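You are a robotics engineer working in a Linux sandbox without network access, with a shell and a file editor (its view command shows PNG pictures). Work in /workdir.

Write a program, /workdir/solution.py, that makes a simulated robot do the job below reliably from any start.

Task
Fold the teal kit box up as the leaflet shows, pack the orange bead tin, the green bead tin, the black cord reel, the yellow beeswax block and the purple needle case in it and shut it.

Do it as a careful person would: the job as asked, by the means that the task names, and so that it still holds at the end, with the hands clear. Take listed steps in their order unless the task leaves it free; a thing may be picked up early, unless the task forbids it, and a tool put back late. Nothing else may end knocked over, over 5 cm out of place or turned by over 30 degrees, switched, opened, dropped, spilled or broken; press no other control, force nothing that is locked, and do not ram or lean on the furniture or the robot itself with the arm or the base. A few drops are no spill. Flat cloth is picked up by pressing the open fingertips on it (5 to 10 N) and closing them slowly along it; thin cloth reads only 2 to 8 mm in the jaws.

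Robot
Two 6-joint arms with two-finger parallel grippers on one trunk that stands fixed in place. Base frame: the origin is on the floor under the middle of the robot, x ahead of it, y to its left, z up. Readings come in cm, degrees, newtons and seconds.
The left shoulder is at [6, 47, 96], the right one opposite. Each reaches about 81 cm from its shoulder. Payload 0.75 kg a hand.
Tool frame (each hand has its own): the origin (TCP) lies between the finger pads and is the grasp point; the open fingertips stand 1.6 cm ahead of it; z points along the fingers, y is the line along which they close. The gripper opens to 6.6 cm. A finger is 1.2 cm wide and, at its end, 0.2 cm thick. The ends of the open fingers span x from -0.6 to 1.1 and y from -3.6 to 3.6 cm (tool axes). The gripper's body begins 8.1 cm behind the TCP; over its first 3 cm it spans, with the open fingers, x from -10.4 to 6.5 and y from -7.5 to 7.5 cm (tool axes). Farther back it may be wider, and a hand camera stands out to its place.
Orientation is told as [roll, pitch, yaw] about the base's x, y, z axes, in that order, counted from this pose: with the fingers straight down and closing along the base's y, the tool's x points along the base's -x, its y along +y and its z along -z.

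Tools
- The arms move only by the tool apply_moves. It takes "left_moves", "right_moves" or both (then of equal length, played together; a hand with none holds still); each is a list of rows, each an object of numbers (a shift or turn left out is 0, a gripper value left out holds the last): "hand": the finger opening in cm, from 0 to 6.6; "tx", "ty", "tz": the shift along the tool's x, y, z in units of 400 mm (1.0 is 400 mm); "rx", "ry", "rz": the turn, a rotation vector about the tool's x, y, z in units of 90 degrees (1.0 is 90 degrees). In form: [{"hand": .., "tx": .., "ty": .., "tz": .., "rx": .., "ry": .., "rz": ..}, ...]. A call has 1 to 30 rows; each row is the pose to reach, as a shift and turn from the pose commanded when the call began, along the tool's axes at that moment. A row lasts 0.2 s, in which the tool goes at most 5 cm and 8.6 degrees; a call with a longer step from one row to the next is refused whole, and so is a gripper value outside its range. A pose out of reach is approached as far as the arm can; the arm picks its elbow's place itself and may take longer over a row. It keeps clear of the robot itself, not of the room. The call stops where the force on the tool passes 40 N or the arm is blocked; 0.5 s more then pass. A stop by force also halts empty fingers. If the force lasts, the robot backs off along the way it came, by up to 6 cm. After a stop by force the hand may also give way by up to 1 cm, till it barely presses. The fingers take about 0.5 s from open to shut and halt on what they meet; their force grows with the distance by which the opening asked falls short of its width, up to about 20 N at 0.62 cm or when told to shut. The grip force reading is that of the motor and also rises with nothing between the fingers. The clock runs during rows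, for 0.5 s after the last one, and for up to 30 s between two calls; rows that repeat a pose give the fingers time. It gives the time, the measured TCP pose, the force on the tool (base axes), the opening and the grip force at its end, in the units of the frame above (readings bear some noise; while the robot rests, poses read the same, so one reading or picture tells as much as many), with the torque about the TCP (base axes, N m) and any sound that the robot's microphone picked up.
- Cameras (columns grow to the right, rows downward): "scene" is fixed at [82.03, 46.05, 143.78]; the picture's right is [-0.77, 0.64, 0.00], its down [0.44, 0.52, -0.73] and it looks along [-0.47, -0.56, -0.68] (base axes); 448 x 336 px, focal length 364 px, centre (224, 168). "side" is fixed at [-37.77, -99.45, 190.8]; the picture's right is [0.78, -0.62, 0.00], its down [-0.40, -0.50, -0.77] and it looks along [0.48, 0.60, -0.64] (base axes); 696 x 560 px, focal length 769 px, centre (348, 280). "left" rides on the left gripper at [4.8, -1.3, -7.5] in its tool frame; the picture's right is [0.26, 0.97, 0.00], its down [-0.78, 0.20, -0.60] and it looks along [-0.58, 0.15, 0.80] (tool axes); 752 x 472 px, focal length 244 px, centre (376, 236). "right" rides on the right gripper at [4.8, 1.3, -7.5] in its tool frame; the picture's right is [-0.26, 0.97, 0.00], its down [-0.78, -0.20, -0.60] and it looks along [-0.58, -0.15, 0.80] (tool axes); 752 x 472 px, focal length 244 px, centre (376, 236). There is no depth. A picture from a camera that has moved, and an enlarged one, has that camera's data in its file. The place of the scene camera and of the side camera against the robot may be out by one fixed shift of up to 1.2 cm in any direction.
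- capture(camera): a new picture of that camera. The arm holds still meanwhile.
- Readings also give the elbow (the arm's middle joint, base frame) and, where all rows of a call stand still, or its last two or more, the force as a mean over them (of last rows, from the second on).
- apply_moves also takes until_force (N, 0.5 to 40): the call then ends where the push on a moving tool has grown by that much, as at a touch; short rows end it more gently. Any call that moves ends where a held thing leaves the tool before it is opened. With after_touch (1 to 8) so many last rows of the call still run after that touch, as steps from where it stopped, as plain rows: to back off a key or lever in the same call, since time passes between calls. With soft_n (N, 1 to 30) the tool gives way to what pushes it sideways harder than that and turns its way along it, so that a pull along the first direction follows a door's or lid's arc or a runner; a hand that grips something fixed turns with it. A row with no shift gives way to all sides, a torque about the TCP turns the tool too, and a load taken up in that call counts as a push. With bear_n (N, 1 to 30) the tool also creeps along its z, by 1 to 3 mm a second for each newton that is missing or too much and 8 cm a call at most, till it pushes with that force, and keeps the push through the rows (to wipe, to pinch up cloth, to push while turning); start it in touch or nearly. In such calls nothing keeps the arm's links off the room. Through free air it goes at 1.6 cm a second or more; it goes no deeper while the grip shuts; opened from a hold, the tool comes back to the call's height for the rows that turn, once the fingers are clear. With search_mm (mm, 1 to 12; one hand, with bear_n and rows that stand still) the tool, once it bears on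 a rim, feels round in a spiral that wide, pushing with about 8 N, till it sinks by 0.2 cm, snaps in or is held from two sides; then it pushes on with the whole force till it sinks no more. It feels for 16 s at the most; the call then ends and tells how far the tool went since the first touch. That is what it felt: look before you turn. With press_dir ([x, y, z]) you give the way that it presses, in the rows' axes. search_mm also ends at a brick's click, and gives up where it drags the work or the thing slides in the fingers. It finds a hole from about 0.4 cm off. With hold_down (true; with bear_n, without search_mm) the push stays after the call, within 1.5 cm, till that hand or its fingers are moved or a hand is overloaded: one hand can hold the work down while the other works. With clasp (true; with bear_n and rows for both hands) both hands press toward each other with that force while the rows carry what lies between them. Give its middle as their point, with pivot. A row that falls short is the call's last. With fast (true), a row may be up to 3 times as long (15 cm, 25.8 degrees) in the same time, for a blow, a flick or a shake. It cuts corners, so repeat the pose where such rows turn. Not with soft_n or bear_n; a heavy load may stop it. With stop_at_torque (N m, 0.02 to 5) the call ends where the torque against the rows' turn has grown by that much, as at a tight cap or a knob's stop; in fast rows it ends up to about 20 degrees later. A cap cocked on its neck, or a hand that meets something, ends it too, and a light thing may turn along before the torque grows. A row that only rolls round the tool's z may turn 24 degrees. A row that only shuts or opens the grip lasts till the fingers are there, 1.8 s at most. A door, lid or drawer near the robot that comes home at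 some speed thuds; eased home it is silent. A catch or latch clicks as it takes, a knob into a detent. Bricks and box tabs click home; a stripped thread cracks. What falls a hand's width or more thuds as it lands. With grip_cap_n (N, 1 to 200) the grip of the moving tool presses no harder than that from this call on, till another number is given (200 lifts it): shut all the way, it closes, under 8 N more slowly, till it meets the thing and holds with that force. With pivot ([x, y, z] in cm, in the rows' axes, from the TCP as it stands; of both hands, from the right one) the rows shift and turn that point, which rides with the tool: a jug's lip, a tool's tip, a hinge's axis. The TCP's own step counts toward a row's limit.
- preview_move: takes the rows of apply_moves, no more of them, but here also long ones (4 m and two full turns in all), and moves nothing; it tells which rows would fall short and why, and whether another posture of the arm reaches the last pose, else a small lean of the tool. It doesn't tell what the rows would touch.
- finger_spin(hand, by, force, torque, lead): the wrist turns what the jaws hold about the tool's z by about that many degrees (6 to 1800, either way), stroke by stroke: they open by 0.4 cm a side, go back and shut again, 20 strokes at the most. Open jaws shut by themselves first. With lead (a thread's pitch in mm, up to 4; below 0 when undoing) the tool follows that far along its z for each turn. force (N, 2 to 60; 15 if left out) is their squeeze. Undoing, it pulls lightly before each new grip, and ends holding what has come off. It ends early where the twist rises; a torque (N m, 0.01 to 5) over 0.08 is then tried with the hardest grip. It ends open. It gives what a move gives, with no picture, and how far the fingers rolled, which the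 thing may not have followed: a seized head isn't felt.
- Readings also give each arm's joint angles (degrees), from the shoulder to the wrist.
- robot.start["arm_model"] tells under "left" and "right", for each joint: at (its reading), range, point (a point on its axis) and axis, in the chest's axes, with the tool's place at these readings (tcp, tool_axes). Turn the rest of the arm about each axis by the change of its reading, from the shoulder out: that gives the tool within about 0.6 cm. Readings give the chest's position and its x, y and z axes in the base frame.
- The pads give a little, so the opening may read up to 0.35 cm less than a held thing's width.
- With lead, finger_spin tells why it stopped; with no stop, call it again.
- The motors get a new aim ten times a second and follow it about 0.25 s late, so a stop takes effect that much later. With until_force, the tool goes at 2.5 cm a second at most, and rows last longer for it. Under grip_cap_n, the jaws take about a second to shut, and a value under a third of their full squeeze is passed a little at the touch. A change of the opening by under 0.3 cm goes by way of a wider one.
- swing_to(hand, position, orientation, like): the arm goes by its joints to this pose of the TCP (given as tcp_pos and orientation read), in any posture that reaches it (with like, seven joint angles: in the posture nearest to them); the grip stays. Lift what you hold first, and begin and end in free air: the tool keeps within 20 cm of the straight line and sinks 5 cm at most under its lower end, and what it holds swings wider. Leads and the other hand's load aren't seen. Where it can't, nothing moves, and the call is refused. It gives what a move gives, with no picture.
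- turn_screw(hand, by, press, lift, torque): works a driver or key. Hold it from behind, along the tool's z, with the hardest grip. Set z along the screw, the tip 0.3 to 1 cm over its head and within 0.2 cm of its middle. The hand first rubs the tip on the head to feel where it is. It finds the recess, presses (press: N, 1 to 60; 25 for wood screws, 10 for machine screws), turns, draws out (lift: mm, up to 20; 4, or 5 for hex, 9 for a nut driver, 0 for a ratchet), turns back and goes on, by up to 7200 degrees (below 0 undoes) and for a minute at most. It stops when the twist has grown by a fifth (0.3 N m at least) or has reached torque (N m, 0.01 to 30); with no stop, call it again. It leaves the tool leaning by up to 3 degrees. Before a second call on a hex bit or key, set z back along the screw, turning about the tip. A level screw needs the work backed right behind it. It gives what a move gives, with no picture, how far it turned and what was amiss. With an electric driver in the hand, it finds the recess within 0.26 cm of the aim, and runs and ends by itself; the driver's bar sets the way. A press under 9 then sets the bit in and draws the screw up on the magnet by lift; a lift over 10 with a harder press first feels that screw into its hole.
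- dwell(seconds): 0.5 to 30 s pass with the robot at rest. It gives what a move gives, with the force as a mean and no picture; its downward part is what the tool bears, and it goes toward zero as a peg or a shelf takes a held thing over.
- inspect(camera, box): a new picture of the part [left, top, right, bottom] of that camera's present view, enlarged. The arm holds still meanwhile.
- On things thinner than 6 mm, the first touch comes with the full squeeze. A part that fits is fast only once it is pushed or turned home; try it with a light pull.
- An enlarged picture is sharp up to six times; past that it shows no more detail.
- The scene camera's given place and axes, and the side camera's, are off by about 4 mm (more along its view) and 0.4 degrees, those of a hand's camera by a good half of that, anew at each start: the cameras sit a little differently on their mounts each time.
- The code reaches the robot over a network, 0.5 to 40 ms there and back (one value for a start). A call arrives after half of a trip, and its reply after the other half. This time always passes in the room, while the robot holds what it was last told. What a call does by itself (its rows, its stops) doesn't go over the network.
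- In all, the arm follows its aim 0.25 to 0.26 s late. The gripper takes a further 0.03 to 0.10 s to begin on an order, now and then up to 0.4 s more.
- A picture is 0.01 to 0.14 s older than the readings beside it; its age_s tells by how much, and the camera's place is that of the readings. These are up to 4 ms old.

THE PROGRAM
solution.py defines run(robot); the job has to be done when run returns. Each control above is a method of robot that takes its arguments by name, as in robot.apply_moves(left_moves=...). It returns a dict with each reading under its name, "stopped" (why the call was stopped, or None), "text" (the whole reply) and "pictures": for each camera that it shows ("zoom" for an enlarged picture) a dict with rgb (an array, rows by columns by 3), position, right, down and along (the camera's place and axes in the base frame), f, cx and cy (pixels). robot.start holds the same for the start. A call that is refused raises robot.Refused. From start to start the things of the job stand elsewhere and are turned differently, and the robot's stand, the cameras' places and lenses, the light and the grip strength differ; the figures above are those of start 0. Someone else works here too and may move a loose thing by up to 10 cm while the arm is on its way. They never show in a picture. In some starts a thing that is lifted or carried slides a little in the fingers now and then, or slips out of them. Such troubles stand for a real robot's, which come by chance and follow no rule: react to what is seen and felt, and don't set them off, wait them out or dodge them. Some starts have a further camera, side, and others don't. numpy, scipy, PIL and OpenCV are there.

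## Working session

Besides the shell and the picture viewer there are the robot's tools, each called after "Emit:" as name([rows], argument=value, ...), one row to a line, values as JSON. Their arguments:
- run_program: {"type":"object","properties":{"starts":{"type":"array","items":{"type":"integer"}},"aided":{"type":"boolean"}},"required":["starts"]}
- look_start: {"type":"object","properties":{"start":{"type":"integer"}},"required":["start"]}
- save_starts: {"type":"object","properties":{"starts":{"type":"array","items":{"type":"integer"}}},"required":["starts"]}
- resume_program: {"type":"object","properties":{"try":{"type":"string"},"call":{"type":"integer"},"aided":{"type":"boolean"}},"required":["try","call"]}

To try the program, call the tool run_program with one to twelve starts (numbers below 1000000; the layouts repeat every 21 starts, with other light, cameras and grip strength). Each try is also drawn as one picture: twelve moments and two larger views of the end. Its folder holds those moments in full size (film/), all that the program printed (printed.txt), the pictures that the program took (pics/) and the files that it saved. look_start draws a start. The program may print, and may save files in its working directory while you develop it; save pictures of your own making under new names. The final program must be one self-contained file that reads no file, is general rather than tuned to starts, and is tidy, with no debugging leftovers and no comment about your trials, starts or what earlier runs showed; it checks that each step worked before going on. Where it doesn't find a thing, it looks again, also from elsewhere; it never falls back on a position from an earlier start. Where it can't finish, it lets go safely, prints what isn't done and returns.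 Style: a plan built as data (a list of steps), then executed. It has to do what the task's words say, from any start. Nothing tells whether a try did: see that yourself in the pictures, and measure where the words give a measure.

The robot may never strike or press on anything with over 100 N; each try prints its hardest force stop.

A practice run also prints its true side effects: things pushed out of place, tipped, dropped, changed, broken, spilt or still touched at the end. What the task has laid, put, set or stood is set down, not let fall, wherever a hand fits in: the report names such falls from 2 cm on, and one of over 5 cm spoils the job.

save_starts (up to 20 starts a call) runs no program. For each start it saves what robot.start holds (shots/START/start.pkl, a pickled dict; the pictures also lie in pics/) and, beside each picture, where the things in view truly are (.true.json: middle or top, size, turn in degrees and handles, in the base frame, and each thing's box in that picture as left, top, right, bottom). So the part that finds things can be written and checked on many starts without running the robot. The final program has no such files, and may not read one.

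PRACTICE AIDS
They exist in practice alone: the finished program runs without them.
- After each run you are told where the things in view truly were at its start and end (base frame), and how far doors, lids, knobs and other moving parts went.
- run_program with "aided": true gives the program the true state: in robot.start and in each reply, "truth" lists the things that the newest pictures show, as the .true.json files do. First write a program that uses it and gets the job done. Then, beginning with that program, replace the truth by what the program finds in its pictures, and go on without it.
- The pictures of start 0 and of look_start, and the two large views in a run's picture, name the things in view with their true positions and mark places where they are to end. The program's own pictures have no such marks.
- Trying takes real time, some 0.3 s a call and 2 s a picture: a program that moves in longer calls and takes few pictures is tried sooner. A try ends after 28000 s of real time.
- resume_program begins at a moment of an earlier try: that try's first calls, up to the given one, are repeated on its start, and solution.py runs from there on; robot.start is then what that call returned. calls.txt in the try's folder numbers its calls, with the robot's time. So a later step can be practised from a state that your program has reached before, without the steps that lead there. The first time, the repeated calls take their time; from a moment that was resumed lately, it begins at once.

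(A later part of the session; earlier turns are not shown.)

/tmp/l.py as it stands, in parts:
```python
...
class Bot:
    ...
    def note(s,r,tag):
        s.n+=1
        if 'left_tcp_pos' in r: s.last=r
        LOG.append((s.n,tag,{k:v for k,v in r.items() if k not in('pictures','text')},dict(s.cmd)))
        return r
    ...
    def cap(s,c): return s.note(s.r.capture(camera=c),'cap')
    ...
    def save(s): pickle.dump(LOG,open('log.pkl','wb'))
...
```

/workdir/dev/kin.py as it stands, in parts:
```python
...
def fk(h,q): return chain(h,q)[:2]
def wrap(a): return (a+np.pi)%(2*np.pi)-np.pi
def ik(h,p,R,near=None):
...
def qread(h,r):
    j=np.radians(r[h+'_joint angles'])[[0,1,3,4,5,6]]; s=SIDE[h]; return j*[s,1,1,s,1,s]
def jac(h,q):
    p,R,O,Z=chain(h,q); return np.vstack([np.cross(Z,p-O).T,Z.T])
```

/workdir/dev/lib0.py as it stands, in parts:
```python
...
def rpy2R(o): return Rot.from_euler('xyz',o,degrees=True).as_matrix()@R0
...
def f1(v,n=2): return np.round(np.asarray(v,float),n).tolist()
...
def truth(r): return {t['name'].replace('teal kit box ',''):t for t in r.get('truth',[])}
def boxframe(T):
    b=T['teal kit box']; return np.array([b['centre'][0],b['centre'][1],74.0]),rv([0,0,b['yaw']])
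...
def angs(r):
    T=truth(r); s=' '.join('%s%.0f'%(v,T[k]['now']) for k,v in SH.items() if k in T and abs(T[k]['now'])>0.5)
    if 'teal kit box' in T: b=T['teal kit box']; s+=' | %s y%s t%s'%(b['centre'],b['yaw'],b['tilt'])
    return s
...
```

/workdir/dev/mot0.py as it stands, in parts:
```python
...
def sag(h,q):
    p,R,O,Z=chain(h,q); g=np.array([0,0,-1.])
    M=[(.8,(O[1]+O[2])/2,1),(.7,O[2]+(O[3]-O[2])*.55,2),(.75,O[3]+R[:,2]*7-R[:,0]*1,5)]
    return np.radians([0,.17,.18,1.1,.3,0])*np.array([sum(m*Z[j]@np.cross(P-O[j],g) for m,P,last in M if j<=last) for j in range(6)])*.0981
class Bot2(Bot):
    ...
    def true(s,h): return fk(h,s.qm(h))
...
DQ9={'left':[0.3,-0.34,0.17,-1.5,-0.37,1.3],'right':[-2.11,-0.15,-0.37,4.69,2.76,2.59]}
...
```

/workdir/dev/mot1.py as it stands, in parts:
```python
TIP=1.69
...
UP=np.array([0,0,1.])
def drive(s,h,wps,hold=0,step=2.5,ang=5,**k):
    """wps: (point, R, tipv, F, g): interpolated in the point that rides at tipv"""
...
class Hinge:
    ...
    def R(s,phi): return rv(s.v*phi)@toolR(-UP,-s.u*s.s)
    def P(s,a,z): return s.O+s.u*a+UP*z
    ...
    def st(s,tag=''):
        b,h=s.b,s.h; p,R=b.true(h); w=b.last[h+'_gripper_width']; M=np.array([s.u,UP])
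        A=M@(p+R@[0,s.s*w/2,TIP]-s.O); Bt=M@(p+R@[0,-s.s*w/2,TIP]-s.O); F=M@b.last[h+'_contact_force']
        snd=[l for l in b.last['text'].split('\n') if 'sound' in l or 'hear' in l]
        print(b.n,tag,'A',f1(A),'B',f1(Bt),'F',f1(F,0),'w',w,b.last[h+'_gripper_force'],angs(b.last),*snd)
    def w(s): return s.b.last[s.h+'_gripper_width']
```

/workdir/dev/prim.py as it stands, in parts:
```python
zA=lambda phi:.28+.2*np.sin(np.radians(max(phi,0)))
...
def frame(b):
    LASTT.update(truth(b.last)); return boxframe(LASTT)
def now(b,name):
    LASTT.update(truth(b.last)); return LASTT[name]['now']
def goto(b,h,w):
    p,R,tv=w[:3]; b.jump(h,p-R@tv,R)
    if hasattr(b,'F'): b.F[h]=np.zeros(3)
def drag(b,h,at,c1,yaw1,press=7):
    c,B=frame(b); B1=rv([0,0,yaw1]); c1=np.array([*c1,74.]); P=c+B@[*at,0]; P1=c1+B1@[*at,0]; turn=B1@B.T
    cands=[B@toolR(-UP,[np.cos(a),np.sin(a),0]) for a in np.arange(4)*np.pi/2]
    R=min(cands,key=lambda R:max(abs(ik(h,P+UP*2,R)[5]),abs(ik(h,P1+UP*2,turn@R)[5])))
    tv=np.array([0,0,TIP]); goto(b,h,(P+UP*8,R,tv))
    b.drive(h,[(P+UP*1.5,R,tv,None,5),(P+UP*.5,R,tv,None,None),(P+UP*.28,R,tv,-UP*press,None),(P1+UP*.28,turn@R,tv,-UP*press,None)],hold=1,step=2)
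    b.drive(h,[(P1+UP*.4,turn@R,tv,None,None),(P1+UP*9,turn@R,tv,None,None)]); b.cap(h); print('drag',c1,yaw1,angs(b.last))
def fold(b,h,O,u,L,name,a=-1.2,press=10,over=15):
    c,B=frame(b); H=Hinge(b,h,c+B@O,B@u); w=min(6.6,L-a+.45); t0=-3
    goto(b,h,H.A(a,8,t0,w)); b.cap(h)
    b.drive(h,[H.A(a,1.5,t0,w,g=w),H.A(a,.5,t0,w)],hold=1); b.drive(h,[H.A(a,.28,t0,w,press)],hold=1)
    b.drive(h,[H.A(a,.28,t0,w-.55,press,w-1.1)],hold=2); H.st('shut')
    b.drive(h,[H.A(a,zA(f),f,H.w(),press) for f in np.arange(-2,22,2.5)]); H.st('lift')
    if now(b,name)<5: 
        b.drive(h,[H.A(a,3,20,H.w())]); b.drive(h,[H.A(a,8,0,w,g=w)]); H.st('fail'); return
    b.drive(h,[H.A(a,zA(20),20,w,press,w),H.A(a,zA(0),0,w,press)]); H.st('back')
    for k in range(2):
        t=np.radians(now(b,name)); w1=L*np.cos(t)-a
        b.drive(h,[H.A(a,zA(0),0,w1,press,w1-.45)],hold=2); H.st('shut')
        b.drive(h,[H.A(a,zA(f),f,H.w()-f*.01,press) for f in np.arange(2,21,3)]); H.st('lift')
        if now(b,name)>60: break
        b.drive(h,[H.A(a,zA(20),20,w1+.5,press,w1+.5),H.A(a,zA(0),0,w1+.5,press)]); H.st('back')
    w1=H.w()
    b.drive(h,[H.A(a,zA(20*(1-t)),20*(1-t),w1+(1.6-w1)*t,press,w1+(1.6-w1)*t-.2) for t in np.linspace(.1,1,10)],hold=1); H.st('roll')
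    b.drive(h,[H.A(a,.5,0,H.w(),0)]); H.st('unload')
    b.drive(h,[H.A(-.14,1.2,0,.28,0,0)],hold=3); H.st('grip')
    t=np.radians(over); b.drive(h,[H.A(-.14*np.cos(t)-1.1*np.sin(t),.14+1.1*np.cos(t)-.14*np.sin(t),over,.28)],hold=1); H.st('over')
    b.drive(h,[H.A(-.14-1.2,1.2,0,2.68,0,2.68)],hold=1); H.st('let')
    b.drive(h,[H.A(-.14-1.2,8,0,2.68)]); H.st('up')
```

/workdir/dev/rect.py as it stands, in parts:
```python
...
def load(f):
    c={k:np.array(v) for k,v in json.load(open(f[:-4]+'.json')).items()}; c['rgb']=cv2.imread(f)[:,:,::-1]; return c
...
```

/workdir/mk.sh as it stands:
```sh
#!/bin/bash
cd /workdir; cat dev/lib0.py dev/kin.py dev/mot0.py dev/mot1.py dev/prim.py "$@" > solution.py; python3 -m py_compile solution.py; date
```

```bash
cd /workdir; cat > dev/fit6.py <<'EOF'
import glob,pickle
exec(open('dev/lib0.py').read()); exec(open('dev/kin.py').read()); exec(open('dev/mot0.py').read())
E=[];Tq=[];S=[];Q=[];info=[]
for f in sorted(glob.glob('runs/01[4-9]*/log.pkl')):
    bad=False
    for n,tag,r,cmd in pickle.load(open(f,'rb')):
        if tag=='swing': bad=False
        if r.get('stopped'): bad=True
        if bad or tag not in('play','swing'): continue
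        h='left'; q=ik(h,np.array(r[h+'_tcp_pos']),rpy2R(r[h+'_orientation']),qread(h,r)); qc=ik(h,*cmd[h],q)
        J=jac(h,q); w=np.r_[np.array(r[h+'_contact_force'])/100,r[h+'_wrist_torque']]
        E.append(wrap(qc-q)); Tq.append(-J.T@w); S.append(sag(h,q)); Q.append(q); info.append((f[5:8],n,r[h+'_contact_force'][2]))
E,Tq,S,Q=map(np.array,(E,Tq,S,Q)); print(len(E))
for j in range(6):
    A=np.c_[Tq[:,j],np.ones(len(E))]; y=E[:,j]+S[:,j]; co=np.linalg.lstsq(A,y,rcond=None)[0]; res=y-A@co
    print(j,'K',1/co[0],'off',np.degrees(co[1]),'rms deg',np.degrees(res.std()),'tau range',Tq[:,j].min(),Tq[:,j].max())
for i in range(0,len(E),4): print(info[i],f1(np.degrees(E[i]+S[i])),f1(Tq[i]))
EOF
python3 dev/fit6.py
```

```text
118
0 K 87.56076131495523 off -0.0023000382766966187 rms deg 0.23091170562370858 tau range -1.29724 1.2087799999999993
1 K 198.78708688966879 off 0.07568970432793866 rms deg 0.40074839999918843 tau range -2.085957198872814 11.207243279046164
2 K 238.66670369712622 off -0.01880747612920554 rms deg 0.19675171675005884 tau range -2.713007535288488 7.306832810562806
3 K 143.78437272638786 off -0.006642634133530608 rms deg 0.2503946127731092 tau range -0.5048365390267846 1.0050672675260766
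4 K 442.92164487669675 off -0.071349679049476 rms deg 0.23578504124310004 tau range -4.3266513061538285 2.423615000137039
5 K 21.148568445065216 off 0.020053825887805056 rms deg 0.2592371463045323 tau range -0.27720746495687315 0.2839954666878528
('014', 1, -2.5) [0.34, -0.6, 0.41, -0.14, -0.05, 0.29] [0.32, -0.24, 1.95, 0.18, 1.32, 0.08]
('014', 6, 17.8) [0.01, 2.04, 0.17, 0.08, -0.28, 0.02] [-0.33, 6.14, 0.49, 0.02, -1.27, -0.06]
('014', 12, -3.4) [0.12, -0.61, 0.26, 0.14, 0.09, 0.03] [0.52, -0.09, 2.24, 0.15, 1.52, 0.1]
('014', 16, 18.8) [0.22, 2.09, 0.95, 0.11, -0.36, -0.01] [0.52, 7.04, 1.4, 0.43, -0.88, -0.03]
('014', 20, 18.0) [-0.44, 2.09, 0.06, 0.47, -0.31, -0.92] [-0.32, 6.24, -0.05, 0.06, -2.08, -0.1]
('014', 24, 10.3) [-0.32, 1.64, -0.4, -0.21, -0.29, -0.08] [-0.64, 2.61, -1.48, -0.25, -2.68, -0.09]
('016', 1, -2.5) [0.22, -0.67, 0.52, -0.04, -0.14, 0.11] [0.29, -0.23, 1.98, 0.17, 1.34, 0.08]
('016', 6, 22.7) [-0.38, 2.63, 0.07, 0.05, -0.27, -0.39] [-0.26, 7.6, 0.05, 0.09, -1.95, -0.18]
('016', 10, 23.8) [-0.4, 2.53, 0.11, 0.1, -0.33, -0.56] [-0.51, 8.48, 0.77, -0.04, -2.15, -0.12]
('016', 14, 24.7) [0.13, 2.72, 0.77, -0.01, -0.24, 0.16] [0.48, 8.88, 2.66, 0.04, -1.25, 0.11]
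('016', 18, 24.6) [-0.46, 2.65, -0.06, 0.11, -0.39, -0.52] [-0.1, 8.48, 0.5, 0.07, -2.13, -0.21]
('016', 22, 15.5) [0.07, 2.13, 0.6, 0.02, 0.22, -0.05] [0.58, 6.69, 2.93, 0.13, -0.43, 0.01]
('016', 26, 26.2) [-0.19, 2.51, 0.3, 0.14, -0.62, -0.49] [-0.42, 9.17, 1.59, 0.04, -1.56, -0.19]
('016', 30, 24.0) [-0.39, 2.57, 0.04, 0.15, -0.46, -0.63] [-0.34, 8.12, 0.19, -0.0, -2.28, -0.2]
('016', 34, -3.5) [0.27, -0.69, 0.14, -0.27, -0.16, 0.16] [-0.34, -0.9, 0.62, -0.13, 0.62, -0.05]
('016', 38, 24.4) [-0.5, 2.74, -0.21, 0.17, 0.02, -0.46] [-1.0, 8.21, 0.53, -0.2, -1.82, -0.23]
('016', 42, 23.0) [-0.47, 2.52, 0.07, 0.05, -0.33, -0.47] [-0.32, 7.81, 0.26, -0.02, -2.23, -0.21]
('016', 46, 3.1) [0.28, 0.59, 0.43, -0.1, -0.11, 0.14] [0.15, 1.36, 0.94, 0.09, 0.09, 0.07]
('016', 50, 23.2) [-0.46, 2.52, 0.1, 0.14, -0.52, -0.7] [-0.69, 7.92, 0.2, -0.17, -2.49, -0.13]
('016', 54, 23.3) [-0.21, 2.58, 0.11, 0.57, -0.04, -0.65] [0.33, 8.05, 0.62, 0.25, -1.66, -0.14]
('016', 58, 23.6) [-0.24, 2.58, 0.07, -0.02, -0.28, -0.28] [0.05, 8.16, 0.33, 0.19, -2.27, -0.17]
('018', 2, 3.4) [0.64, 0.34, 0.67, 0.54, 0.31, 0.31] [0.54, 2.65, 3.58, 0.38, 1.26, 0.17]
('018', 8, 23.2) [0.21, 2.26, 0.75, -0.19, -0.33, 0.44] [0.42, 7.44, 3.12, 0.07, -0.5, 0.12]
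('018', 12, 14.7) [-0.84, 1.56, -0.28, -0.0, -0.17, -0.67] [-0.94, 3.63, -1.2, -0.3, -1.5, -0.13]
('018', 27, 21.5) [-0.16, 2.56, 0.91, -0.26, -0.16, -0.09] [-0.3, 10.87, 5.12, -0.06, -0.14, -0.14]
('018', 31, 1.1) [-0.14, 1.0, -0.89, 0.09, 0.61, -0.04] [-0.28, -0.54, -2.59, -0.11, -1.76, -0.08]
('019', 5, 0.7) [-0.21, 0.73, -0.39, -0.12, -0.01, -0.27] [-0.2, -0.7, -2.71, -0.08, -1.67, -0.12]
('019', 10, 20.0) [0.51, 2.3, 1.63, 0.01, -0.37, 0.58] [0.53, 9.91, 6.15, 0.18, 0.48, 0.2]
('019', 14, 16.7) [1.05, 2.16, 1.82, 0.16, 0.42, 0.61] [1.08, 9.09, 7.31, 1.01, 1.39, 0.02]
('019', 20, 4.4) [-0.02, 0.68, 0.13, -0.28, 0.09, 0.55] [-0.35, 1.34, 0.68, -0.06, -0.05, 0.07]
```

```bash
cd /workdir; python3 - <<'EOF'
s=open('dev/prim.py').read()
i=s.index('def fold(')
s=s[:i]+'''def ratchet(b,H,L,name,a=-1.2,press=8,top=22,goal=35,t0=-3):
    h=H.h; w=min(6.6,L-a+.45)
    goto(b,h,H.A(a,8,t0,w)); b.cap(h)
    b.drive(h,[H.A(a,1.5,t0,w,g=w),H.A(a,.5,t0,w),H.A(a,.28,t0,w,press)],hold=1); out=[]
    wc=w-.6
    for k in range(6):
        b.drive(h,[H.A(a,.28,t0,wc,press,0)],hold=2,grip_cap_n=9); w1=H.w()
        out.append('[%.0f F%.0f w%.2f'%(now(b,name),b.last[h+'_contact_force'][2],w1))
        if k==0: w0=w1
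        if now(b,name)>goal: break
        b.drive(h,[H.A(a,zA(f),f,w1,press,w1-.36) for f in np.arange(t0,top+1,2.5)],grip_cap_n=200)
        out.append('%.0f g%.0f w%.2f]'%(now(b,name),b.last[h+'_gripper_force'],H.w()))
        wo=min(6.6,w1+.5)
        b.drive(h,[H.A(a,zA(top),top,wo,press,wo)]*2+[H.A(a,.28,t0,wo,press)],ang=7)
        wc=min(w1,L*np.cos(np.radians(now(b,name)))-a)
    print(name,*out)
    b.drive(h,[H.A(a,.28,0,w1+.6,press,w1+.6),H.A(a,.5,0,w1+.6),H.A(a,6,0,w1+.6)],grip_cap_n=200); H.st('up')
def held(H,th,s,w,g=None,f=0):
    t=np.radians(th); return (H.P(s*np.cos(t),.14+s*np.sin(t)),H.R(th-90),np.array([0,0,TIP]),-UP*f,g)
def upright(b,H,name,th0=70,over=106,s=1.5):
    h=H.h
    b.drive(h,[held(H,th0,6.5,5.6,5.6),held(H,th0,s,5.6)],hold=1); H.st('around')
    b.drive(h,[held(H,th0,s,0,0)],hold=2); H.st('grip')
    b.drive(h,[held(H,over,s,0)],hold=1,ang=4); H.st('over')
    b.drive(h,[held(H,over,s,0,3.0),held(H,92,s,0),held(H,92,7,0)]); H.st('up')
def fold(b,h,O,u,L,name,**k):
    c,B=frame(b); H=Hinge(b,h,c+B@O,B@u); ratchet(b,H,L,name,**k)
    c,B=frame(b); H.O=c+B@O
    if now(b,name)>25: upright(b,H,name)
'''
open('dev/prim.py','w').write(s)
EOF
cat > dev/e12.py <<'EOF'
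def run(robot):
    b=Bot2(robot,DQ9); h='left'
    drag(b,'left',(0,2),(33,22),-90)
    fold(b,'left',[-8.65,0,0],[-1,0,0],4.35,'left side')
    fold(b,'left',[8.65,0,0],[1,0,0],4.35,'right side')
    b.cap('scene'); b.save()
EOF
./mk.sh dev/e12.py
```

```text
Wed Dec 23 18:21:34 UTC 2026
```

Emit:
run_program(starts=[9], aided=true)

```text
start 9: the program ran to its end; ended at 92 s after 49 calls; force stops 0; side effects: none; picture: runs/020_start9/film.png
truly, at the start (base frame, cm): teal kit box middle [37.9, 7.4, 74.1], turned -82.0 degrees; orange bead tin middle [39.0, -19.6, 75.0], turned 92.0 degrees; teal kit box inside top [38.1, 7.4, 74.3], turned -82.0 degrees; green bead tin middle [28.4, -14.0, 75.0], turned 93.0 degrees; black cord reel middle [47.0, -20.6, 75.1], turned -157.0 degrees; yellow beeswax block middle [52.5, -11.2, 74.9], turned -32.0 degrees; purple needle case middle [38.1, -11.8, 74.8], turned -72.0 degrees; teal kit box front wall middle [29.4, 6.2, 74.1], turned to -0.0 degrees (shut 90.0, open 0.0); teal kit box wall top middle [27.0, 5.8, 74.1], turned to -0.0 degrees (shut 90.0, open 0.0); teal kit box right side middle [39.4, -3.4, 74.1], turned to 0.0 degrees (shut 90.0, open 0.0); teal kit box inner wall middle [24.5, 5.5, 74.1], turned to 0.0 degrees (shut 90.0, open 0.0); teal kit box right front ear middle [30.7, -4.5, 74.1], turned to -0.0 degrees (shut 90.0, open 0.0); teal kit box back wall middle [46.4, 8.5, 74.1], turned to -0.0 degrees (shut 90.0, open 0.0); teal kit box left side middle [36.4, 18.1, 74.1], turned to 0.0 degrees (shut 90.0, open 0.0); teal kit box left front ear middle [27.7, 16.8, 74.1], turned to -0.0 degrees (shut 90.0, open 0.0); teal kit box right back ear middle [47.8, -2.2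, 74.1], turned to 0.0 degrees (shut 90.0, open 0.0)
truly, at the end (base frame, cm): teal kit box middle [33.4, 22.8, 74.2], turned -91.0 degrees; orange bead tin middle [39.0, -19.6, 75.0], turned 92.0 degrees; teal kit box inside top [33.6, 22.8, 74.3], turned -91.0 degrees; green bead tin middle [28.4, -14.0, 75.0], turned 93.0 degrees; black cord reel middle [47.0, -20.6, 75.1], turned -157.0 degrees; yellow beeswax block middle [52.5, -11.2, 74.9], turned -32.0 degrees; purple needle case middle [38.1, -11.8, 74.8], turned -72.0 degrees; teal kit box right side middle [33.2, 11.9, 74.2], turned to 0.0 degrees (shut 90.0, open 0.0); teal kit box right back ear middle [41.7, 11.8, 74.2], turned to 0.6 degrees (shut 90.0, open 0.0); teal kit box right front ear middle [24.4, 12.1, 74.2], turned to 0.4 degrees (shut 90.0, open 0.0); teal kit box back wall middle [42.0, 22.6, 74.2], turned to 0.0 degrees (shut 90.0, open 0.0); teal kit box front wall middle [24.9, 22.9, 74.2], turned to 0.1 degrees (shut 90.0, open 0.0); teal kit box wall top middle [22.4, 23.0, 74.2], turned to -0.0 degrees (shut 90.0, open 0.0); teal kit box right lid wing middle [50.1, 12.6, 74.2], turned to 0.0 degrees (shut 90.0, open 0.0); teal kit box inner wall middle [19.9, 23.0, 74.2], turned to -0.0 degrees (shut 90.0, open 0.0); teal kit box lid middle [50.1, 22.4, 74.2], turned to -0.0 degrees (shut 90.0, open 0.0)
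truly, parts that move: teal kit box front wall turns from 90 (shut) to 0 (open) degrees: -0 at the start, -0 to 0.2 on the way, 0.1 at the end; teal kit box wall top turns from 90 (shut) to 0 (open) degrees: -0 at the start, -0 to -0 on the way, -0 at the end; teal kit box right side turns from 90 (shut) to 0 (open) degrees: 0 at the start, 0 to 0.6 on the way, 0 at the end; teal kit box inner wall turns from 90 (shut) to 0 (open) degrees: 0 at the start, 0 to 0 on the way, -0 at the end; teal kit box right front ear turns from 90 (shut) to 0 (open) degrees: -0 at the start, -0 to 0.4 on the way, 0.4 at the end; teal kit box back wall turns from 90 (shut) to 0 (open) degrees: -0 at the start, -0 to 0.2 on the way, 0 at the end; teal kit box left side turns from 90 (shut) to 0 (open) degrees: 0 at the start, 0 to 46.1 on the way, 18.7 at the end; teal kit box left front ear turns from 90 (shut) to 0 (open) degrees: -0 at the start, -0 to -0 on the way, 0 at the end
drag [33. 22. 74.] -90 LB1 | [33.2, 20.3, 74.1] y-90.0 t0
left side [0 F26 w5.73 0 g0 w5.34] [0 F25 w5.28 32 g3 w5.07] [10 F26 w5.16 40 g1 w4.80] [14 F24 w4.86 46 g4 w4.59] [18 F24 w4.77 34 g0 w4.41] [18 F23 w4.20 46 g6 w3.96]
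26 up A [-1.19, 6.17] B [3.58, 6.16] F [1.0, -4.0] w 4.77 0.1 LS19 LB1 | [33.4, 19.9, 74.2] y-90.0 t0
right side [0 F15 w5.34 0 g0 w4.89] [0 F18 w4.47 0 g0 w4.08] [0 F16 w4.32 0 g0 w3.84] [1 F16 w4.32 0 g0 w3.90] [0 F18 w3.66 0 g0 w3.27] [0 F17 w3.66 -0 g0 w3.18]
48 up A [-1.02, 6.11] B [3.15, 6.14] F [0.0, -3.0] w 4.17 0.2 RB1 | [33.4, 22.8, 74.2] y-91.0 t0
```

```bash
cd /workdir; cat runs/020_start9/calls.txt | sed -n 20,30p; cat > dev/e13.py <<'EOF'
def run(robot):
    b=Bot2(robot,DQ9); h='left'; name='left side'
    b.cap(h); c,B=frame(b); H=Hinge(b,h,c+B@[-8.65,0,0],B@[-1,0,0])
    goto(b,h,held(H,50,8,0)); th0=50
    for th in (70,90,110,130,145):
        c,B=frame(b); H.O=c+B@[-8.65,0,0]; s=2.2
        b.drive(h,[held(H,th0,7,0,4.6),held(H,th0,s,0)],hold=1,grip_cap_n=200)
        b.drive(h,[held(H,th0,s,0,0)],hold=2); H.st('grip')
        b.drive(h,[held(H,th,s,0)],hold=1,ang=5); H.st('over')
        if th==110: b.note(robot.dwell(seconds=10),'d')
        th0=max(50,.55*(th-14)+5)
        b.drive(h,[held(H,th0,s,0),held(H,th0,s,0,4.6),held(H,th0,7,0)],ang=7); H.st('free')
    b.note(robot.dwell(seconds=20),'d'); H.st('later')
    b.cap('scene'); b.save()
EOF
./mk.sh dev/e13.py
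```

```text
20 36.0 s apply_moves
21 39.6 s apply_moves
22 41.3 s apply_moves
23 42.5 s apply_moves
24 45.2 s apply_moves
25 47.0 s apply_moves
26 48.7 s apply_moves
27 50.3 s swing_to
28 50.3 s capture
29 52.3 s apply_moves
30 53.4 s apply_moves
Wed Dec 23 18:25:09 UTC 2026
```

Emit:
resume_program(try="020_start9", call=26, aided=true)

```text
start 9: the program ran to its end; ended at 125 s after 25 calls; force stops 0; side effects: none; picture: runs/021_start9/film.png
truly, at the start (base frame, cm): teal kit box middle [37.9, 7.4, 74.1], turned -82.0 degrees; orange bead tin middle [39.0, -19.6, 75.0], turned 92.0 degrees; teal kit box inside top [38.1, 7.4, 74.3], turned -82.0 degrees; green bead tin middle [28.4, -14.0, 75.0], turned 93.0 degrees; black cord reel middle [47.0, -20.6, 75.1], turned -157.0 degrees; yellow beeswax block middle [52.5, -11.2, 74.9], turned -32.0 degrees; purple needle case middle [38.1, -11.8, 74.8], turned -72.0 degrees; teal kit box front wall middle [29.4, 6.2, 74.1], turned to -0.0 degrees (shut 90.0, open 0.0); teal kit box wall top middle [27.0, 5.8, 74.1], turned to -0.0 degrees (shut 90.0, open 0.0); teal kit box right side middle [39.4, -3.4, 74.1], turned to 0.0 degrees (shut 90.0, open 0.0); teal kit box inner wall middle [24.5, 5.5, 74.1], turned to 0.0 degrees (shut 90.0, open 0.0); teal kit box right front ear middle [30.7, -4.5, 74.1], turned to -0.0 degrees (shut 90.0, open 0.0); teal kit box back wall middle [46.4, 8.5, 74.1], turned to -0.0 degrees (shut 90.0, open 0.0); teal kit box left side middle [36.4, 18.1, 74.1], turned to 0.0 degrees (shut 90.0, open 0.0); teal kit box left front ear middle [27.7, 16.8, 74.1], turned to -0.0 degrees (shut 90.0, open 0.0); teal kit box right back ear middle [47.8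, -2.2, 74.1], turned to 0.0 degrees (shut 90.0, open 0.0)
truly, at the end (base frame, cm): teal kit box middle [33.1, 19.4, 74.2], turned -92.0 degrees; orange bead tin middle [39.0, -19.6, 75.0], turned 92.0 degrees; teal kit box inside top [33.3, 19.4, 74.3], turned -92.0 degrees; green bead tin middle [28.4, -14.0, 75.0], turned 93.0 degrees; black cord reel middle [47.0, -20.6, 75.1], turned -157.0 degrees; yellow beeswax block middle [52.5, -11.2, 74.9], turned -32.0 degrees; purple needle case middle [38.1, -11.8, 74.8], turned -72.0 degrees; teal kit box left side middle [33.4, 28.6, 76.2], turned to 75.3 degrees (shut 90.0, open 0.0); teal kit box left back ear middle [41.9, 28.4, 76.2], turned to -1.0 degrees (shut 90.0, open 0.0); teal kit box left front ear middle [24.6, 28.9, 76.2], turned to -0.9 degrees (shut 90.0, open 0.0); teal kit box back wall middle [41.7, 19.2, 74.1], turned to -0.0 degrees (shut 90.0, open 0.0); teal kit box front wall middle [24.5, 19.7, 74.2], turned to 0.0 degrees (shut 90.0, open 0.0); teal kit box wall top middle [22.1, 19.8, 74.2], turned to -0.0 degrees (shut 90.0, open 0.0); teal kit box left lid wing middle [50.3, 28.7, 74.2], turned to 0.2 degrees (shut 90.0, open 0.0); teal kit box inner wall middle [19.6, 19.9, 74.2], turned to -0.0 degrees (shut 90.0, open 0.0); red warp roller middle [47.6, 44.0, 77.0], turned -90.0 degrees
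truly, parts that move: teal kit box front wall turns from 90 (shut) to 0 (open) degrees: -0 at the start, -0 to 0.5 on the way, 0 at the end; teal kit box wall top turns from 90 (shut) to 0 (open) degrees: -0 at the start, -0 to -0 on the way, -0 at the end; teal kit box right side turns from 90 (shut) to 0 (open) degrees: 0 at the start, 0 to 0.8 on the way, 0.8 at the end; teal kit box inner wall turns from 90 (shut) to 0 (open) degrees: 0 at the start, 0 to 0 on the way, -0 at the end; teal kit box right front ear turns from 90 (shut) to 0 (open) degrees: -0 at the start, -0 to -0 on the way, -0 at the end; teal kit box back wall turns from 90 (shut) to 0 (open) degrees: -0 at the start, -0.1 to 0.2 on the way, -0 at the end; teal kit box left side turns from 90 (shut) to 0 (open) degrees: 0 at the start, 0 to 139.6 on the way, 75.3 at the end; teal kit box left front ear turns from 90 (shut) to 0 (open) degrees: -0 at the start, -5 to -0 on the way, -0.9 at the end
4 grip A [1.04, 1.94] B [1.36, 1.66] F [2.0, 6.0] w 0.42 33.6 LS36 LB1 | [33.5, 18.9, 74.1] y-90.0 t0
5 over A [0.17, 2.79] B [0.37, 2.71] F [0.0, 1.0] w 0.21 33.3 LS66 LB1 | [33.6, 19.1, 74.1] y-90.0 t0
6 free A [2.74, 7.01] B [6.28, 4.05] F [-1.0, -4.0] w 4.62 0.0 LS31 LB1 | [33.7, 19.1, 74.1] y-90.0 t0
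8 grip A [1.06, 1.93] B [1.22, 1.79] F [2.0, 11.0] w 0.21 33.8 LS46 LB1 | [33.8, 18.8, 74.1] y-90.0 t0
9 over A [-0.3, 2.47] B [-0.12, 2.47] F [4.0, 8.0] w 0.18 32.4 LS89 LB1 | [34.1, 18.9, 74.1] y-89.0 t0
10 free A [2.73, 7.02] B [6.26, 4.04] F [-2.0, -5.0] w 4.62 0.0 LS43 LB1 | [33.5, 18.9, 74.1] y-92.0 t0
12 grip A [1.12, 1.82] B [1.26, 1.71] F [1.0, 5.0] w 0.18 32.6 LS49 LB1 | [33.6, 18.9, 74.1] y-91.0 t0
13 over A [-0.81, 2.12] B [-0.64, 2.18] F [5.0, 2.0] w 0.18 33.3 LS109 LB1 | [33.9, 18.8, 74.2] y-89.0 t0
15 free A [1.82, 7.41] B [5.7, 4.95] F [-0.0, -5.0] w 4.59 0.0 LS61 LB1 | [33.3, 19.1, 74.1] y-92.0 t0
17 grip A [1.01, 1.98] B [1.16, 1.88] F [1.0, 5.0] w 0.18 33.0 LS57 LB1 | [33.4, 19.2, 74.1] y-92.0 t0
18 over A [-1.57, 1.76] B [-1.43, 1.87] F [5.0, 3.0] w 0.18 33.2 LS129 RS1 LB1 | [33.8, 18.9, 74.2] y-90.0 t0
19 free A [0.35, 7.64] B [4.6, 5.98] F [-3.0, -4.0] w 4.56 0.0 LS69 LB1 | [33.2, 19.3, 74.2] y-93.0 t0
21 grip A [0.59, 2.09] B [0.76, 2.03] F [2.0, 5.0] w 0.18 32.9 LS69 LB1 | [33.4, 19.3, 74.2] y-91.0 t0
22 over A [-1.75, 1.46] B [-1.62, 1.65] F [7.0, 6.0] w 0.24 32.7 LS140 RS1 LF-5 LB-5 | [33.8, 19.1, 74.1] y-89.0 t0
23 free A [-0.79, 7.62] B [3.71, 6.57] F [-0.0, -6.0] w 4.62 0.1 LS75 LF-1 LB-1 | [33.1, 19.4, 74.2] y-92.0 t0
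24 later A [-0.82, 7.95] B [3.68, 6.89] F [-1.0, -2.0] w 4.62 0.1 LS75 LF-1 LB-1 | [33.1, 19.4, 74.2] y-92.0 t0
```

```bash
cd /workdir; cat > dev/show.py <<'EOF'
import sys,pickle
exec(open('dev/lib0.py').read()); exec(open('dev/kin.py').read()); exec(open('dev/mot0.py').read())
run,lo,hi=sys.argv[1],int(sys.argv[2]),int(sys.argv[3]); h=sys.argv[4] if len(sys.argv)>4 else 'left'; T={}
import glob
for n,tag,r,cmd in pickle.load(open(glob.glob('runs/%s*/log.pkl'%run)[0],'rb')):
    T.update(truth(r))
    if not lo<=n<=hi: continue
    c,B=boxframe(T); q=ik(h,np.array(r[h+'_tcp_pos']),rpy2R(r[h+'_orientation']),qread(h,r))+np.radians(DQ9[h]); p,R=fk(h,q); w=r[h+'_gripper_width']
    print(n,tag,f1(B.T@(p+R@[0,w/2,1.69]-c)),f1(B.T@(p+R@[0,-w/2,1.69]-c)),'z',f1(B.T@R[:,2]),'F',f1(B.T@r[h+'_contact_force'],0),'w',w,r[h+'_gripper_force'],angs(r))
EOF
python3 dev/show.py 020 7 12;python3 dev/show.py 020 28 36
```

```text
7 play [-13.63, -0.24, 0.03] [-7.64, -0.27, 0.32] z [0.05, -0.01, -1.0] F [1.0, -2.0, 24.0] w 6.0 0.4 LB1 | [33.2, 20.3, 74.1] y-90.0 t0
8 play [-13.28, -0.35, 0.05] [-7.56, -0.35, 0.31] z [0.05, -0.01, -1.0] F [-6.0, -2.0, 26.0] w 5.73 6.0 LB1 | [33.3, 20.6, 74.1] y-90.0 t0
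9 play [-12.55, -0.37, 2.39] [-7.61, -0.36, 0.36] z [-0.38, -0.01, -0.92] F [-2.0, -1.0, 18.0] w 5.34 0.0 LB1 | [33.3, 20.6, 74.1] y-90.0 t0
10 play [-13.7, -0.24, 0.05] [-7.55, -0.3, 0.3] z [0.04, -0.01, -1.0] F [-4.0, -2.0, 27.0] w 6.15 0.1 LB1 | [33.3, 20.6, 74.1] y-90.0 t0
11 play [-12.84, -0.27, 0.04] [-7.57, -0.27, 0.29] z [0.05, -0.01, -1.0] F [-5.0, -4.0, 25.0] w 5.28 8.9 LB1 | [33.3, 20.6, 74.1] y-90.0 t0
12 play [-12.31, -0.32, 2.32] [-7.63, -0.31, 0.37] z [-0.38, -0.01, -0.92] F [-4.0, -2.0, 18.0] w 5.07 2.9 LS32 LB1 | [33.3, 20.6, 74.1] y-90.0 t0Traceback (most recent call last):
  File "/workdir/dev/show.py", line 8, in <module>
    c,B=boxframe(T); q=ik(h,np.array(r[h+'_tcp_pos']),rpy2R(r[h+'_orientation']),qread(h,r))+np.radians(DQ9[h]); p,R=fk(h,q); w=r[h+'_gripper_width']
                                     ~^^^^^^^^^^^^^^
KeyError: 'left_tcp_pos'
```

```bash
cd /workdir; sed -i 's/if not lo<=n<=hi: continue/if not lo<=n<=hi or h+"_tcp_pos" not in r: continue/' dev/show.py; python3 dev/show.py 020 27 36
```

```text
27 swing [8.12, -0.09, 7.93] [12.88, -0.11, 7.68] z [-0.05, -0.0, -1.0] F [-8.0, -5.0, 1.0] w 4.77 0.0  | [33.4, 19.9, 74.2] y-90.0 t0
29 play [7.45, -0.03, 0.33] [13.32, -0.05, 0.01] z [-0.05, -0.0, -1.0] F [-4.0, -1.0, 17.0] w 5.88 0.1  | [33.4, 19.9, 74.2] y-90.0 t0
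30 play [7.58, -0.05, 0.29] [12.91, -0.06, 0.02] z [-0.05, 0.0, -1.0] F [6.0, 2.0, 15.0] w 5.34 9.0  | [33.4, 19.7, 74.1] y-90.0 t0
31 play [8.68, 0.13, 0.36] [13.21, 0.18, 2.18] z [0.37, 0.0, -0.93] F [5.0, 2.0, 16.0] w 4.89 0.0  | [33.4, 20.6, 74.1] y-91.0 t0
32 play [8.56, 0.15, 0.31] [14.29, 0.23, 0.07] z [-0.04, 0.01, -1.0] F [1.0, 0.0, 14.0] w 5.73 0.0  | [33.4, 20.7, 74.1] y-91.0 t0
33 play [8.64, 0.12, 0.29] [13.11, 0.18, 0.02] z [-0.06, 0.0, -1.0] F [0.0, 1.0, 18.0] w 4.47 4.1  | [33.4, 20.7, 74.1] y-91.0 t0
34 play [8.65, 0.19, 0.37] [12.43, 0.24, 1.91] z [0.38, 0.0, -0.93] F [4.0, 2.0, 17.0] w 4.08 0.0  | [33.4, 20.7, 74.1] y-91.0 t0
35 play [8.56, 0.03, 0.3] [13.47, 0.02, 0.1] z [-0.04, 0.01, -1.0] F [0.0, 0.0, 15.0] w 4.92 0.0  | [33.4, 20.8, 74.1] y-90.0 t0
36 play [8.59, 0.02, 0.29] [12.9, -0.01, 0.06] z [-0.05, 0.0, -1.0] F [5.0, 4.0, 16.0] w 4.32 9.1  | [33.4, 20.8, 74.1] y-90.0 t0
```

```bash
cd /workdir; cat > dev/e14.py <<'EOF'
def run(robot):
    b=Bot2(robot,DQ9); h='left'; name='right side'; L=4.35; a=-1.2; w=6.0; t0=-3
    b.cap(h); c,B=frame(b); H=Hinge(b,h,c+B@[8.65,0,0],B@[1,0,0])
    goto(b,h,H.A(a,8,t0,w)); b.cap(h)
    b.drive(h,[H.A(a,1.5,t0,w,g=w),H.A(a,.35,t0,w)],hold=1); H.st('near')
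    def bear(rows,tag,n=12,**k):
        R=b.true(h)[1]
        r=b.note(robot.apply_moves(left_moves=rows,bear_n=n,press_dir=f1(R.T@-UP,3),hold_down=True,**k),'bear'); H.st(tag); return r
    r=bear([{'tz':0}]*8,'press'); print(r['text'][:900])
    r=bear([{'hand':w-1.0,'ty':H.s*.3/40}]*4,'shut')
    ax=b.true(h)[1].T@H.v
    for k in range(5):
        bear([dict(zip(('rx','ry','rz'),f1(ax*d/90,5))) for d in (1.7,3.4,5)],'lift',pivot=[0,H.s*H.w()/2,TIP])
    b.save()
EOF
./mk.sh dev/e14.py
```

```text
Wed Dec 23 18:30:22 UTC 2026
```

Emit:
resume_program(try="020_start9", call=26, aided=true)

```text
start 9: the program ran to its end; ended at 61 s after 11 calls; force stops 0; side effects: kit box is still touched; picture: runs/022_start9/film.png
truly, at the start (base frame, cm): teal kit box middle [37.9, 7.4, 74.1], turned -82.0 degrees; orange bead tin middle [39.0, -19.6, 75.0], turned 92.0 degrees; teal kit box inside top [38.1, 7.4, 74.3], turned -82.0 degrees; green bead tin middle [28.4, -14.0, 75.0], turned 93.0 degrees; black cord reel middle [47.0, -20.6, 75.1], turned -157.0 degrees; yellow beeswax block middle [52.5, -11.2, 74.9], turned -32.0 degrees; purple needle case middle [38.1, -11.8, 74.8], turned -72.0 degrees; teal kit box front wall middle [29.4, 6.2, 74.1], turned to -0.0 degrees (shut 90.0, open 0.0); teal kit box wall top middle [27.0, 5.8, 74.1], turned to -0.0 degrees (shut 90.0, open 0.0); teal kit box right side middle [39.4, -3.4, 74.1], turned to 0.0 degrees (shut 90.0, open 0.0); teal kit box inner wall middle [24.5, 5.5, 74.1], turned to 0.0 degrees (shut 90.0, open 0.0); teal kit box right front ear middle [30.7, -4.5, 74.1], turned to -0.0 degrees (shut 90.0, open 0.0); teal kit box back wall middle [46.4, 8.5, 74.1], turned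 to -0.0 degrees (shut 90.0, open 0.0); teal kit box left side middle [36.4, 18.1, 74.1], turned to 0.0 degrees (shut 90.0, open 0.0); teal kit box left front ear middle [27.7, 16.8, 74.1], turned to -0.0 degrees (shut 90.0, open 0.0); teal kit box right back ear middle [47.8, -2.2, 74.1], turned to 0.0 degrees (shut 90.0, open 0.0)
truly, at the end (base frame, cm): teal kit box middle [33.4, 19.7, 74.1], turned -90.0 degrees; orange bead tin middle [39.0, -19.6, 75.0], turned 92.0 degrees; teal kit box inside top [33.6, 19.7, 74.3], turned -90.0 degrees; green bead tin middle [28.4, -14.0, 75.0], turned 93.0 degrees; black cord reel middle [47.0, -20.6, 75.1], turned -157.0 degrees; yellow beeswax block middle [52.5, -11.2, 74.9], turned -32.0 degrees; purple needle case middle [38.1, -11.8, 74.8], turned -72.0 degrees; teal kit box right side middle [33.4, 8.9, 74.1], turned to 0.1 degrees (shut 90.0, open 0.0); teal kit box right back ear middle [42.0, 8.9, 74.2], turned to 0.3 degrees (shut 90.0, open 0.0); teal kit box right front ear middle [24.7, 8.9, 74.2], turned to 0.2 degrees (shut 90.0, open 0.0); teal kit box front wall middle [24.8, 19.7, 74.2], turned to 0.1 degrees (shut 90.0, open 0.0); teal kit box back wall middle [42.0, 19.7, 74.2], turned to 0.1 degrees (shut 90.0, open 0.0); teal kit box wall top middle [22.3, 19.7, 74.2], turned to -0.0 degrees (shut 90.0, open 0.0); teal kit box inner wall middle [19.9, 19.7, 74.2], turned to -0.0 degrees (shut 90.0, open 0.0); teal kit box right lid wing middle [50.4, 10.0, 74.2], turned to 0.0 degrees (shut 90.0, open 0.0); teal kit box lid middle [50.0, 19.8, 74.2], turned to -0.1 degrees (shut 90.0, open 0.0)
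truly, parts that move: teal kit box front wall turns from 90 (shut) to 0 (open) degrees: -0 at the start, -0 to 0.2 on the way, 0.1 at the end; teal kit box wall top turns from 90 (shut) to 0 (open) degrees: -0 at the start, -0 to -0 on the way, -0 at the end; teal kit box right side turns from 90 (shut) to 0 (open) degrees: 0 at the start, 0 to 6.7 on the way, 0.1 at the end; teal kit box inner wall turns from 90 (shut) to 0 (open) degrees: 0 at the start, 0 to 0 on the way, -0 at the end; teal kit box right front ear turns from 90 (shut) to 0 (open) degrees: -0 at the start, -0 to 0.2 on the way, 0.2 at the end; teal kit box back wall turns from 90 (shut) to 0 (open) degrees: -0 at the start, -0 to 0.1 on the way, 0.1 at the end; teal kit box left side turns from 90 (shut) to 0 (open) degrees: 0 at the start, 0 to 18.7 on the way, 18.7 at the end; teal kit box left front ear turns from 90 (shut) to 0 (open) degrees: -0 at the start, -0 to -0 on the way, 0 at the end
4 near A [-1.21, 0.35] B [4.75, 0.03] F [0.0, 3.0] w 5.97 0.1  | [33.4, 19.9, 74.2] y-90.0 t0
5 press A [-1.12, 0.32] B [4.76, 0.02] F [-4.0, 12.0] w 5.88 0.1  | [33.4, 19.9, 74.1] y-90.0 t0
time: 54.1
left_tcp_pos: [33.45, 9.54, 75.67]
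left_orientation: [4.1, -0.8, -0.1]
left_contact_force: [-2.2, 3.7, 11.5]
left_mean force: [-2.52, 4.52, 14.39]
left_still pressing with: 12
left_wrist_torque: [-0.44, 0.07, -0.15]
left_gripper_width: 5.88
left_gripper_force: 0.1
left_joint angles: [55.0, 41.3, 0.0, 88.1, -3.6, 53.5, 57.2]
left_elbow: [19.89, 27.1, 114.61]
right_tcp_pos: [31.33, -16.41, 103.34]
right_orientation: [-0.9, 0.8, 0.3]
right_contact_force: [0.3, 0.4, -0.2]
right_mean force: [0.45, 1.0, 0.33]
right_wrist_torque: [-0.03, -0.01, -0.02]
right_gripper_width: 6.6
right_gripper_force: 0.1
right_joint angles: [50.3, 8.2, 0.0, 84.8, 0.1, 88.3, 50.0]
right_elbow: [12.51, -39.2, 124.8]
left joints allow a turn about the tool's z of: [230.0, -110.0]
chest position: [-0.03, 0.0, 96.01]
chest axes: [[1.0, 0.0, 0.0002], [0.0, 1.0, -0.0001], [-0.0002, 0.0001, 1.0]]
6 shut A [-0.78, 0.3] B [4.41, 0.06] F [3.0, 14.0] w 5.19 7.6 RS1 | [33.4, 19.8, 74.1] y-90.0 t0
7 lift A [-0.74, 0.28] B [4.44, 0.48] F [1.0, 15.0] w 5.19 7.0 RS7 | [33.4, 19.8, 74.1] y-90.0 t0
8 lift A [-0.71, 0.31] B [4.26, 0.9] F [0.0, 15.0] w 5.01 0.9  | [33.4, 19.7, 74.1] y-90.0 t0
9 lift A [-0.7, 0.33] B [4.17, 1.36] F [-1.0, 15.0] w 4.98 1.5  | [33.4, 19.7, 74.1] y-90.0 t0
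10 lift A [-0.7, 0.35] B [4.07, 1.78] F [-1.0, 16.0] w 4.98 0.1  | [33.4, 19.7, 74.1] y-90.0 t0
11 lift A [-0.69, 0.36] B [3.9, 2.22] F [-2.0, 14.0] w 4.95 0.1  | [33.4, 19.7, 74.1] y-90.0 t0
```

```bash
cd /workdir; cat > dev/e15.py <<'EOF'
def run(robot):
    b=Bot2(robot,DQ9); h='left'; name='right side'; L=4.35; a=-1.2; w=6.0; t0=-3
    b.cap(h); c,B=frame(b); H=Hinge(b,h,c+B@[8.65,0,0],B@[1,0,0])
    goto(b,h,H.A(a,8,t0,w)); b.cap(h)
    b.drive(h,[H.A(a,1.5,t0,w,g=w),H.A(a,.35,t0,w)],hold=1); H.st('near')
    def bear(rows,tag,n=14,**k):
        R=b.true(h)[1]
        r=b.note(robot.apply_moves(left_moves=rows,bear_n=n,press_dir=f1(R.T@-UP,3),hold_down=True,**k),'bear'); H.st(tag); return r
    def look():
        d=np.array([0,-H.s*2.6,TIP])-[4.8,-1.3,-7.5]; z=d@[-.58,.15,.8]; u=376+244*(d@[.26,.97,0])/z; v=236+244*(d@[-.78,.2,-.6])/z
        robot.inspect(camera=h,box=[int(u-40),int(v-25),int(u+40),int(v+25)])
    r=bear([{'tz':0}]*8,'press'); look()
    r=bear([{'hand':w-1.1,'ty':H.s*.3/40}]*4,'shut'); look()
    ax=b.true(h)[1].T@H.v
    for k in range(10):
        bear([dict(zip(('rx','ry','rz'),f1(ax*d/90,5))) for d in (.8,1.6)],'lift',pivot=[0,H.s*H.w()/2,TIP]); look()
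        if k>2 and now(b,name)<2: break
    b.save()
EOF
./mk.sh dev/e15.py
```

```text
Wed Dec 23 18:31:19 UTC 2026
```

Emit:
resume_program(try="020_start9", call=26, aided=true)

```text
start 9: the program ran to its end; ended at 64 s after 24 calls; force stops 0; side effects: kit box is still touched; picture: runs/023_start9/film.png
truly, at the start (base frame, cm): teal kit box middle [37.9, 7.4, 74.1], turned -82.0 degrees; orange bead tin middle [39.0, -19.6, 75.0], turned 92.0 degrees; teal kit box inside top [38.1, 7.4, 74.3], turned -82.0 degrees; green bead tin middle [28.4, -14.0, 75.0], turned 93.0 degrees; black cord reel middle [47.0, -20.6, 75.1], turned -157.0 degrees; yellow beeswax block middle [52.5, -11.2, 74.9], turned -32.0 degrees; purple needle case middle [38.1, -11.8, 74.8], turned -72.0 degrees; teal kit box front wall middle [29.4, 6.2, 74.1], turned to -0.0 degrees (shut 90.0, open 0.0); teal kit box wall top middle [27.0, 5.8, 74.1], turned to -0.0 degrees (shut 90.0, open 0.0); teal kit box right side middle [39.4, -3.4, 74.1], turned to 0.0 degrees (shut 90.0, open 0.0); teal kit box inner wall middle [24.5, 5.5, 74.1], turned to 0.0 degrees (shut 90.0, open 0.0); teal kit box right front ear middle [30.7, -4.5, 74.1], turned to -0.0 degrees (shut 90.0, open 0.0); teal kit box back wall middle [46.4, 8.5, 74.1], turned to -0.0 degrees (shut 90.0, open 0.0); teal kit box left side middle [36.4, 18.1, 74.1], turned to 0.0 degrees (shut 90.0, open 0.0); teal kit box left front ear middle [27.7, 16.8, 74.1], turned to -0.0 degrees (shut 90.0, open 0.0); teal kit box right back ear middle [47.8, -2.2, 74.1], turned to 0.0 degrees (shut 90.0, open 0.0)
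truly, at the end (base frame, cm): teal kit box middle [33.4, 19.7, 74.1], turned -90.0 degrees; orange bead tin middle [39.0, -19.6, 75.0], turned 92.0 degrees; teal kit box inside top [33.6, 19.7, 74.3], turned -90.0 degrees; green bead tin middle [28.4, -14.0, 75.0], turned 93.0 degrees; black cord reel middle [47.0, -20.6, 75.1], turned -157.0 degrees; yellow beeswax block middle [52.5, -11.2, 74.9], turned -32.0 degrees; purple needle case middle [38.1, -11.8, 74.8], turned -72.0 degrees; teal kit box right side middle [33.5, 8.8, 74.1], turned to 0.1 degrees (shut 90.0, open 0.0); teal kit box right back ear middle [42.0, 8.9, 74.2], turned to 0.5 degrees (shut 90.0, open 0.0); teal kit box right front ear middle [24.7, 8.8, 74.2], turned to 0.2 degrees (shut 90.0, open 0.0); teal kit box front wall middle [24.8, 19.6, 74.2], turned to 0.2 degrees (shut 90.0, open 0.0); teal kit box back wall middle [42.0, 19.7, 74.1], turned to 0.1 degrees (shut 90.0, open 0.0); teal kit box wall top middle [22.3, 19.6, 74.2], turned to -0.0 degrees (shut 90.0, open 0.0); teal kit box inner wall middle [19.9, 19.6, 74.2], turned to -0.0 degrees (shut 90.0, open 0.0); teal kit box right lid wing middle [50.4, 10.0, 74.2], turned to 0.0 degrees (shut 90.0, open 0.0); teal kit box lid middle [50.0, 19.7, 74.2], turned to -0.1 degrees (shut 90.0, open 0.0)
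truly, parts that move: teal kit box front wall turns from 90 (shut) to 0 (open) degrees: -0 at the start, -0 to 0.2 on the way, 0.2 at the end; teal kit box wall top turns from 90 (shut) to 0 (open) degrees: -0 at the start, -0 to -0 on the way, -0 at the end; teal kit box right side turns from 90 (shut) to 0 (open) degrees: 0 at the start, 0 to 13.2 on the way, 0.1 at the end; teal kit box inner wall turns from 90 (shut) to 0 (open) degrees: 0 at the start, 0 to 0 on the way, -0 at the end; teal kit box right front ear turns from 90 (shut) to 0 (open) degrees: -0 at the start, -0 to 0.2 on the way, 0.2 at the end; teal kit box back wall turns from 90 (shut) to 0 (open) degrees: -0 at the start, -0 to 0.1 on the way, 0.1 at the end; teal kit box left side turns from 90 (shut) to 0 (open) degrees: 0 at the start, 0 to 18.7 on the way, 18.7 at the end; teal kit box left front ear turns from 90 (shut) to 0 (open) degrees: -0 at the start, -0 to -0 on the way, 0 at the end
4 near A [-1.22, 0.35] B [4.71, 0.03] F [-0.0, 5.0] w 5.94 0.1  | [33.4, 19.9, 74.2] y-90.0 t0
5 press A [-1.12, 0.32] B [4.72, 0.02] F [-2.0, 14.0] w 5.85 0.1  | [33.4, 19.9, 74.1] y-90.0 t0
6 shut A [-0.63, 0.26] B [4.46, 0.02] F [2.0, 16.0] w 5.1 8.9 RS1 | [33.4, 19.7, 74.1] y-90.0 t0
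7 lift A [-0.63, 0.27] B [4.47, 0.18] F [2.0, 17.0] w 5.1 8.8 RS3 | [33.4, 19.7, 74.1] y-90.0 t0
8 lift A [-0.64, 0.3] B [4.46, 0.3] F [1.0, 16.0] w 5.1 8.6 RS4 | [33.4, 19.7, 74.1] y-90.0 t0
9 lift A [-0.63, 0.28] B [4.47, 0.44] F [2.0, 16.0] w 5.1 7.7 RS6 | [33.4, 19.7, 74.1] y-90.0 t0
10 lift A [-0.62, 0.29] B [4.47, 0.62] F [2.0, 17.0] w 5.1 8.0 RS8 | [33.4, 19.7, 74.1] y-90.0 t0
11 lift A [-0.61, 0.29] B [4.43, 0.74] F [1.0, 16.0] w 5.07 7.5 RS10 | [33.4, 19.7, 74.1] y-90.0 t0
12 lift A [-0.63, 0.29] B [4.4, 0.89] F [3.0, 16.0] w 5.07 6.9 RS12 | [33.4, 19.7, 74.1] y-90.0 t0
13 lift A [-0.57, 0.32] B [4.44, 1.06] F [1.0, 16.0] w 5.07 7.3 RS13 | [33.4, 19.7, 74.1] y-90.0 t0
14 lift A [-0.57, 0.31] B [4.25, 1.14] F [-0.0, 18.0] w 4.89 0.7  | [33.4, 19.7, 74.1] y-90.0 t0
```

```bash
cd /workdir; ls runs/023_start9/pics | tail -30 | grep png; cat dev/mont.py; python3 dev/mont.py 2 700 $(ls runs/023_start9/pics/*zoom*.png | sed -n '1p;2p;5p;8p;9p;10p')
```

```text
037_left.png
039_left.png
043_zoom.png
045_zoom.png
047_zoom.png
049_zoom.png
051_zoom.png
054_zoom.png
056_zoom.png
058_zoom.png
060_zoom.png
062_zoom.png
import sys,glob
from PIL import Image,ImageDraw
def mont(files,out,cols=4,w=448):
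    ims=[Image.open(f).convert('RGB') for f in files]
    h=int(w*0.75); W=Image.new('RGB',(w*cols,h*((len(ims)+cols-1)//cols)))
    for i,(im,f) in enumerate(zip(ims,files)):
        s=min(w/im.width,h/im.height); im=im.resize((int(im.width*s),int(im.height*s)),Image.LANCZOS)
        ImageDraw.Draw(im).text((3,3),f.split('/')[-1][:-4],fill=(255,255,0))
        W.paste(im,((i%cols)*w,(i//cols)*h))
    W.save(out)
if __name__=='__main__':
    mont(sys.argv[3:],'/workdir/pics/m.png',int(sys.argv[1]),int(sys.argv[2]))
```

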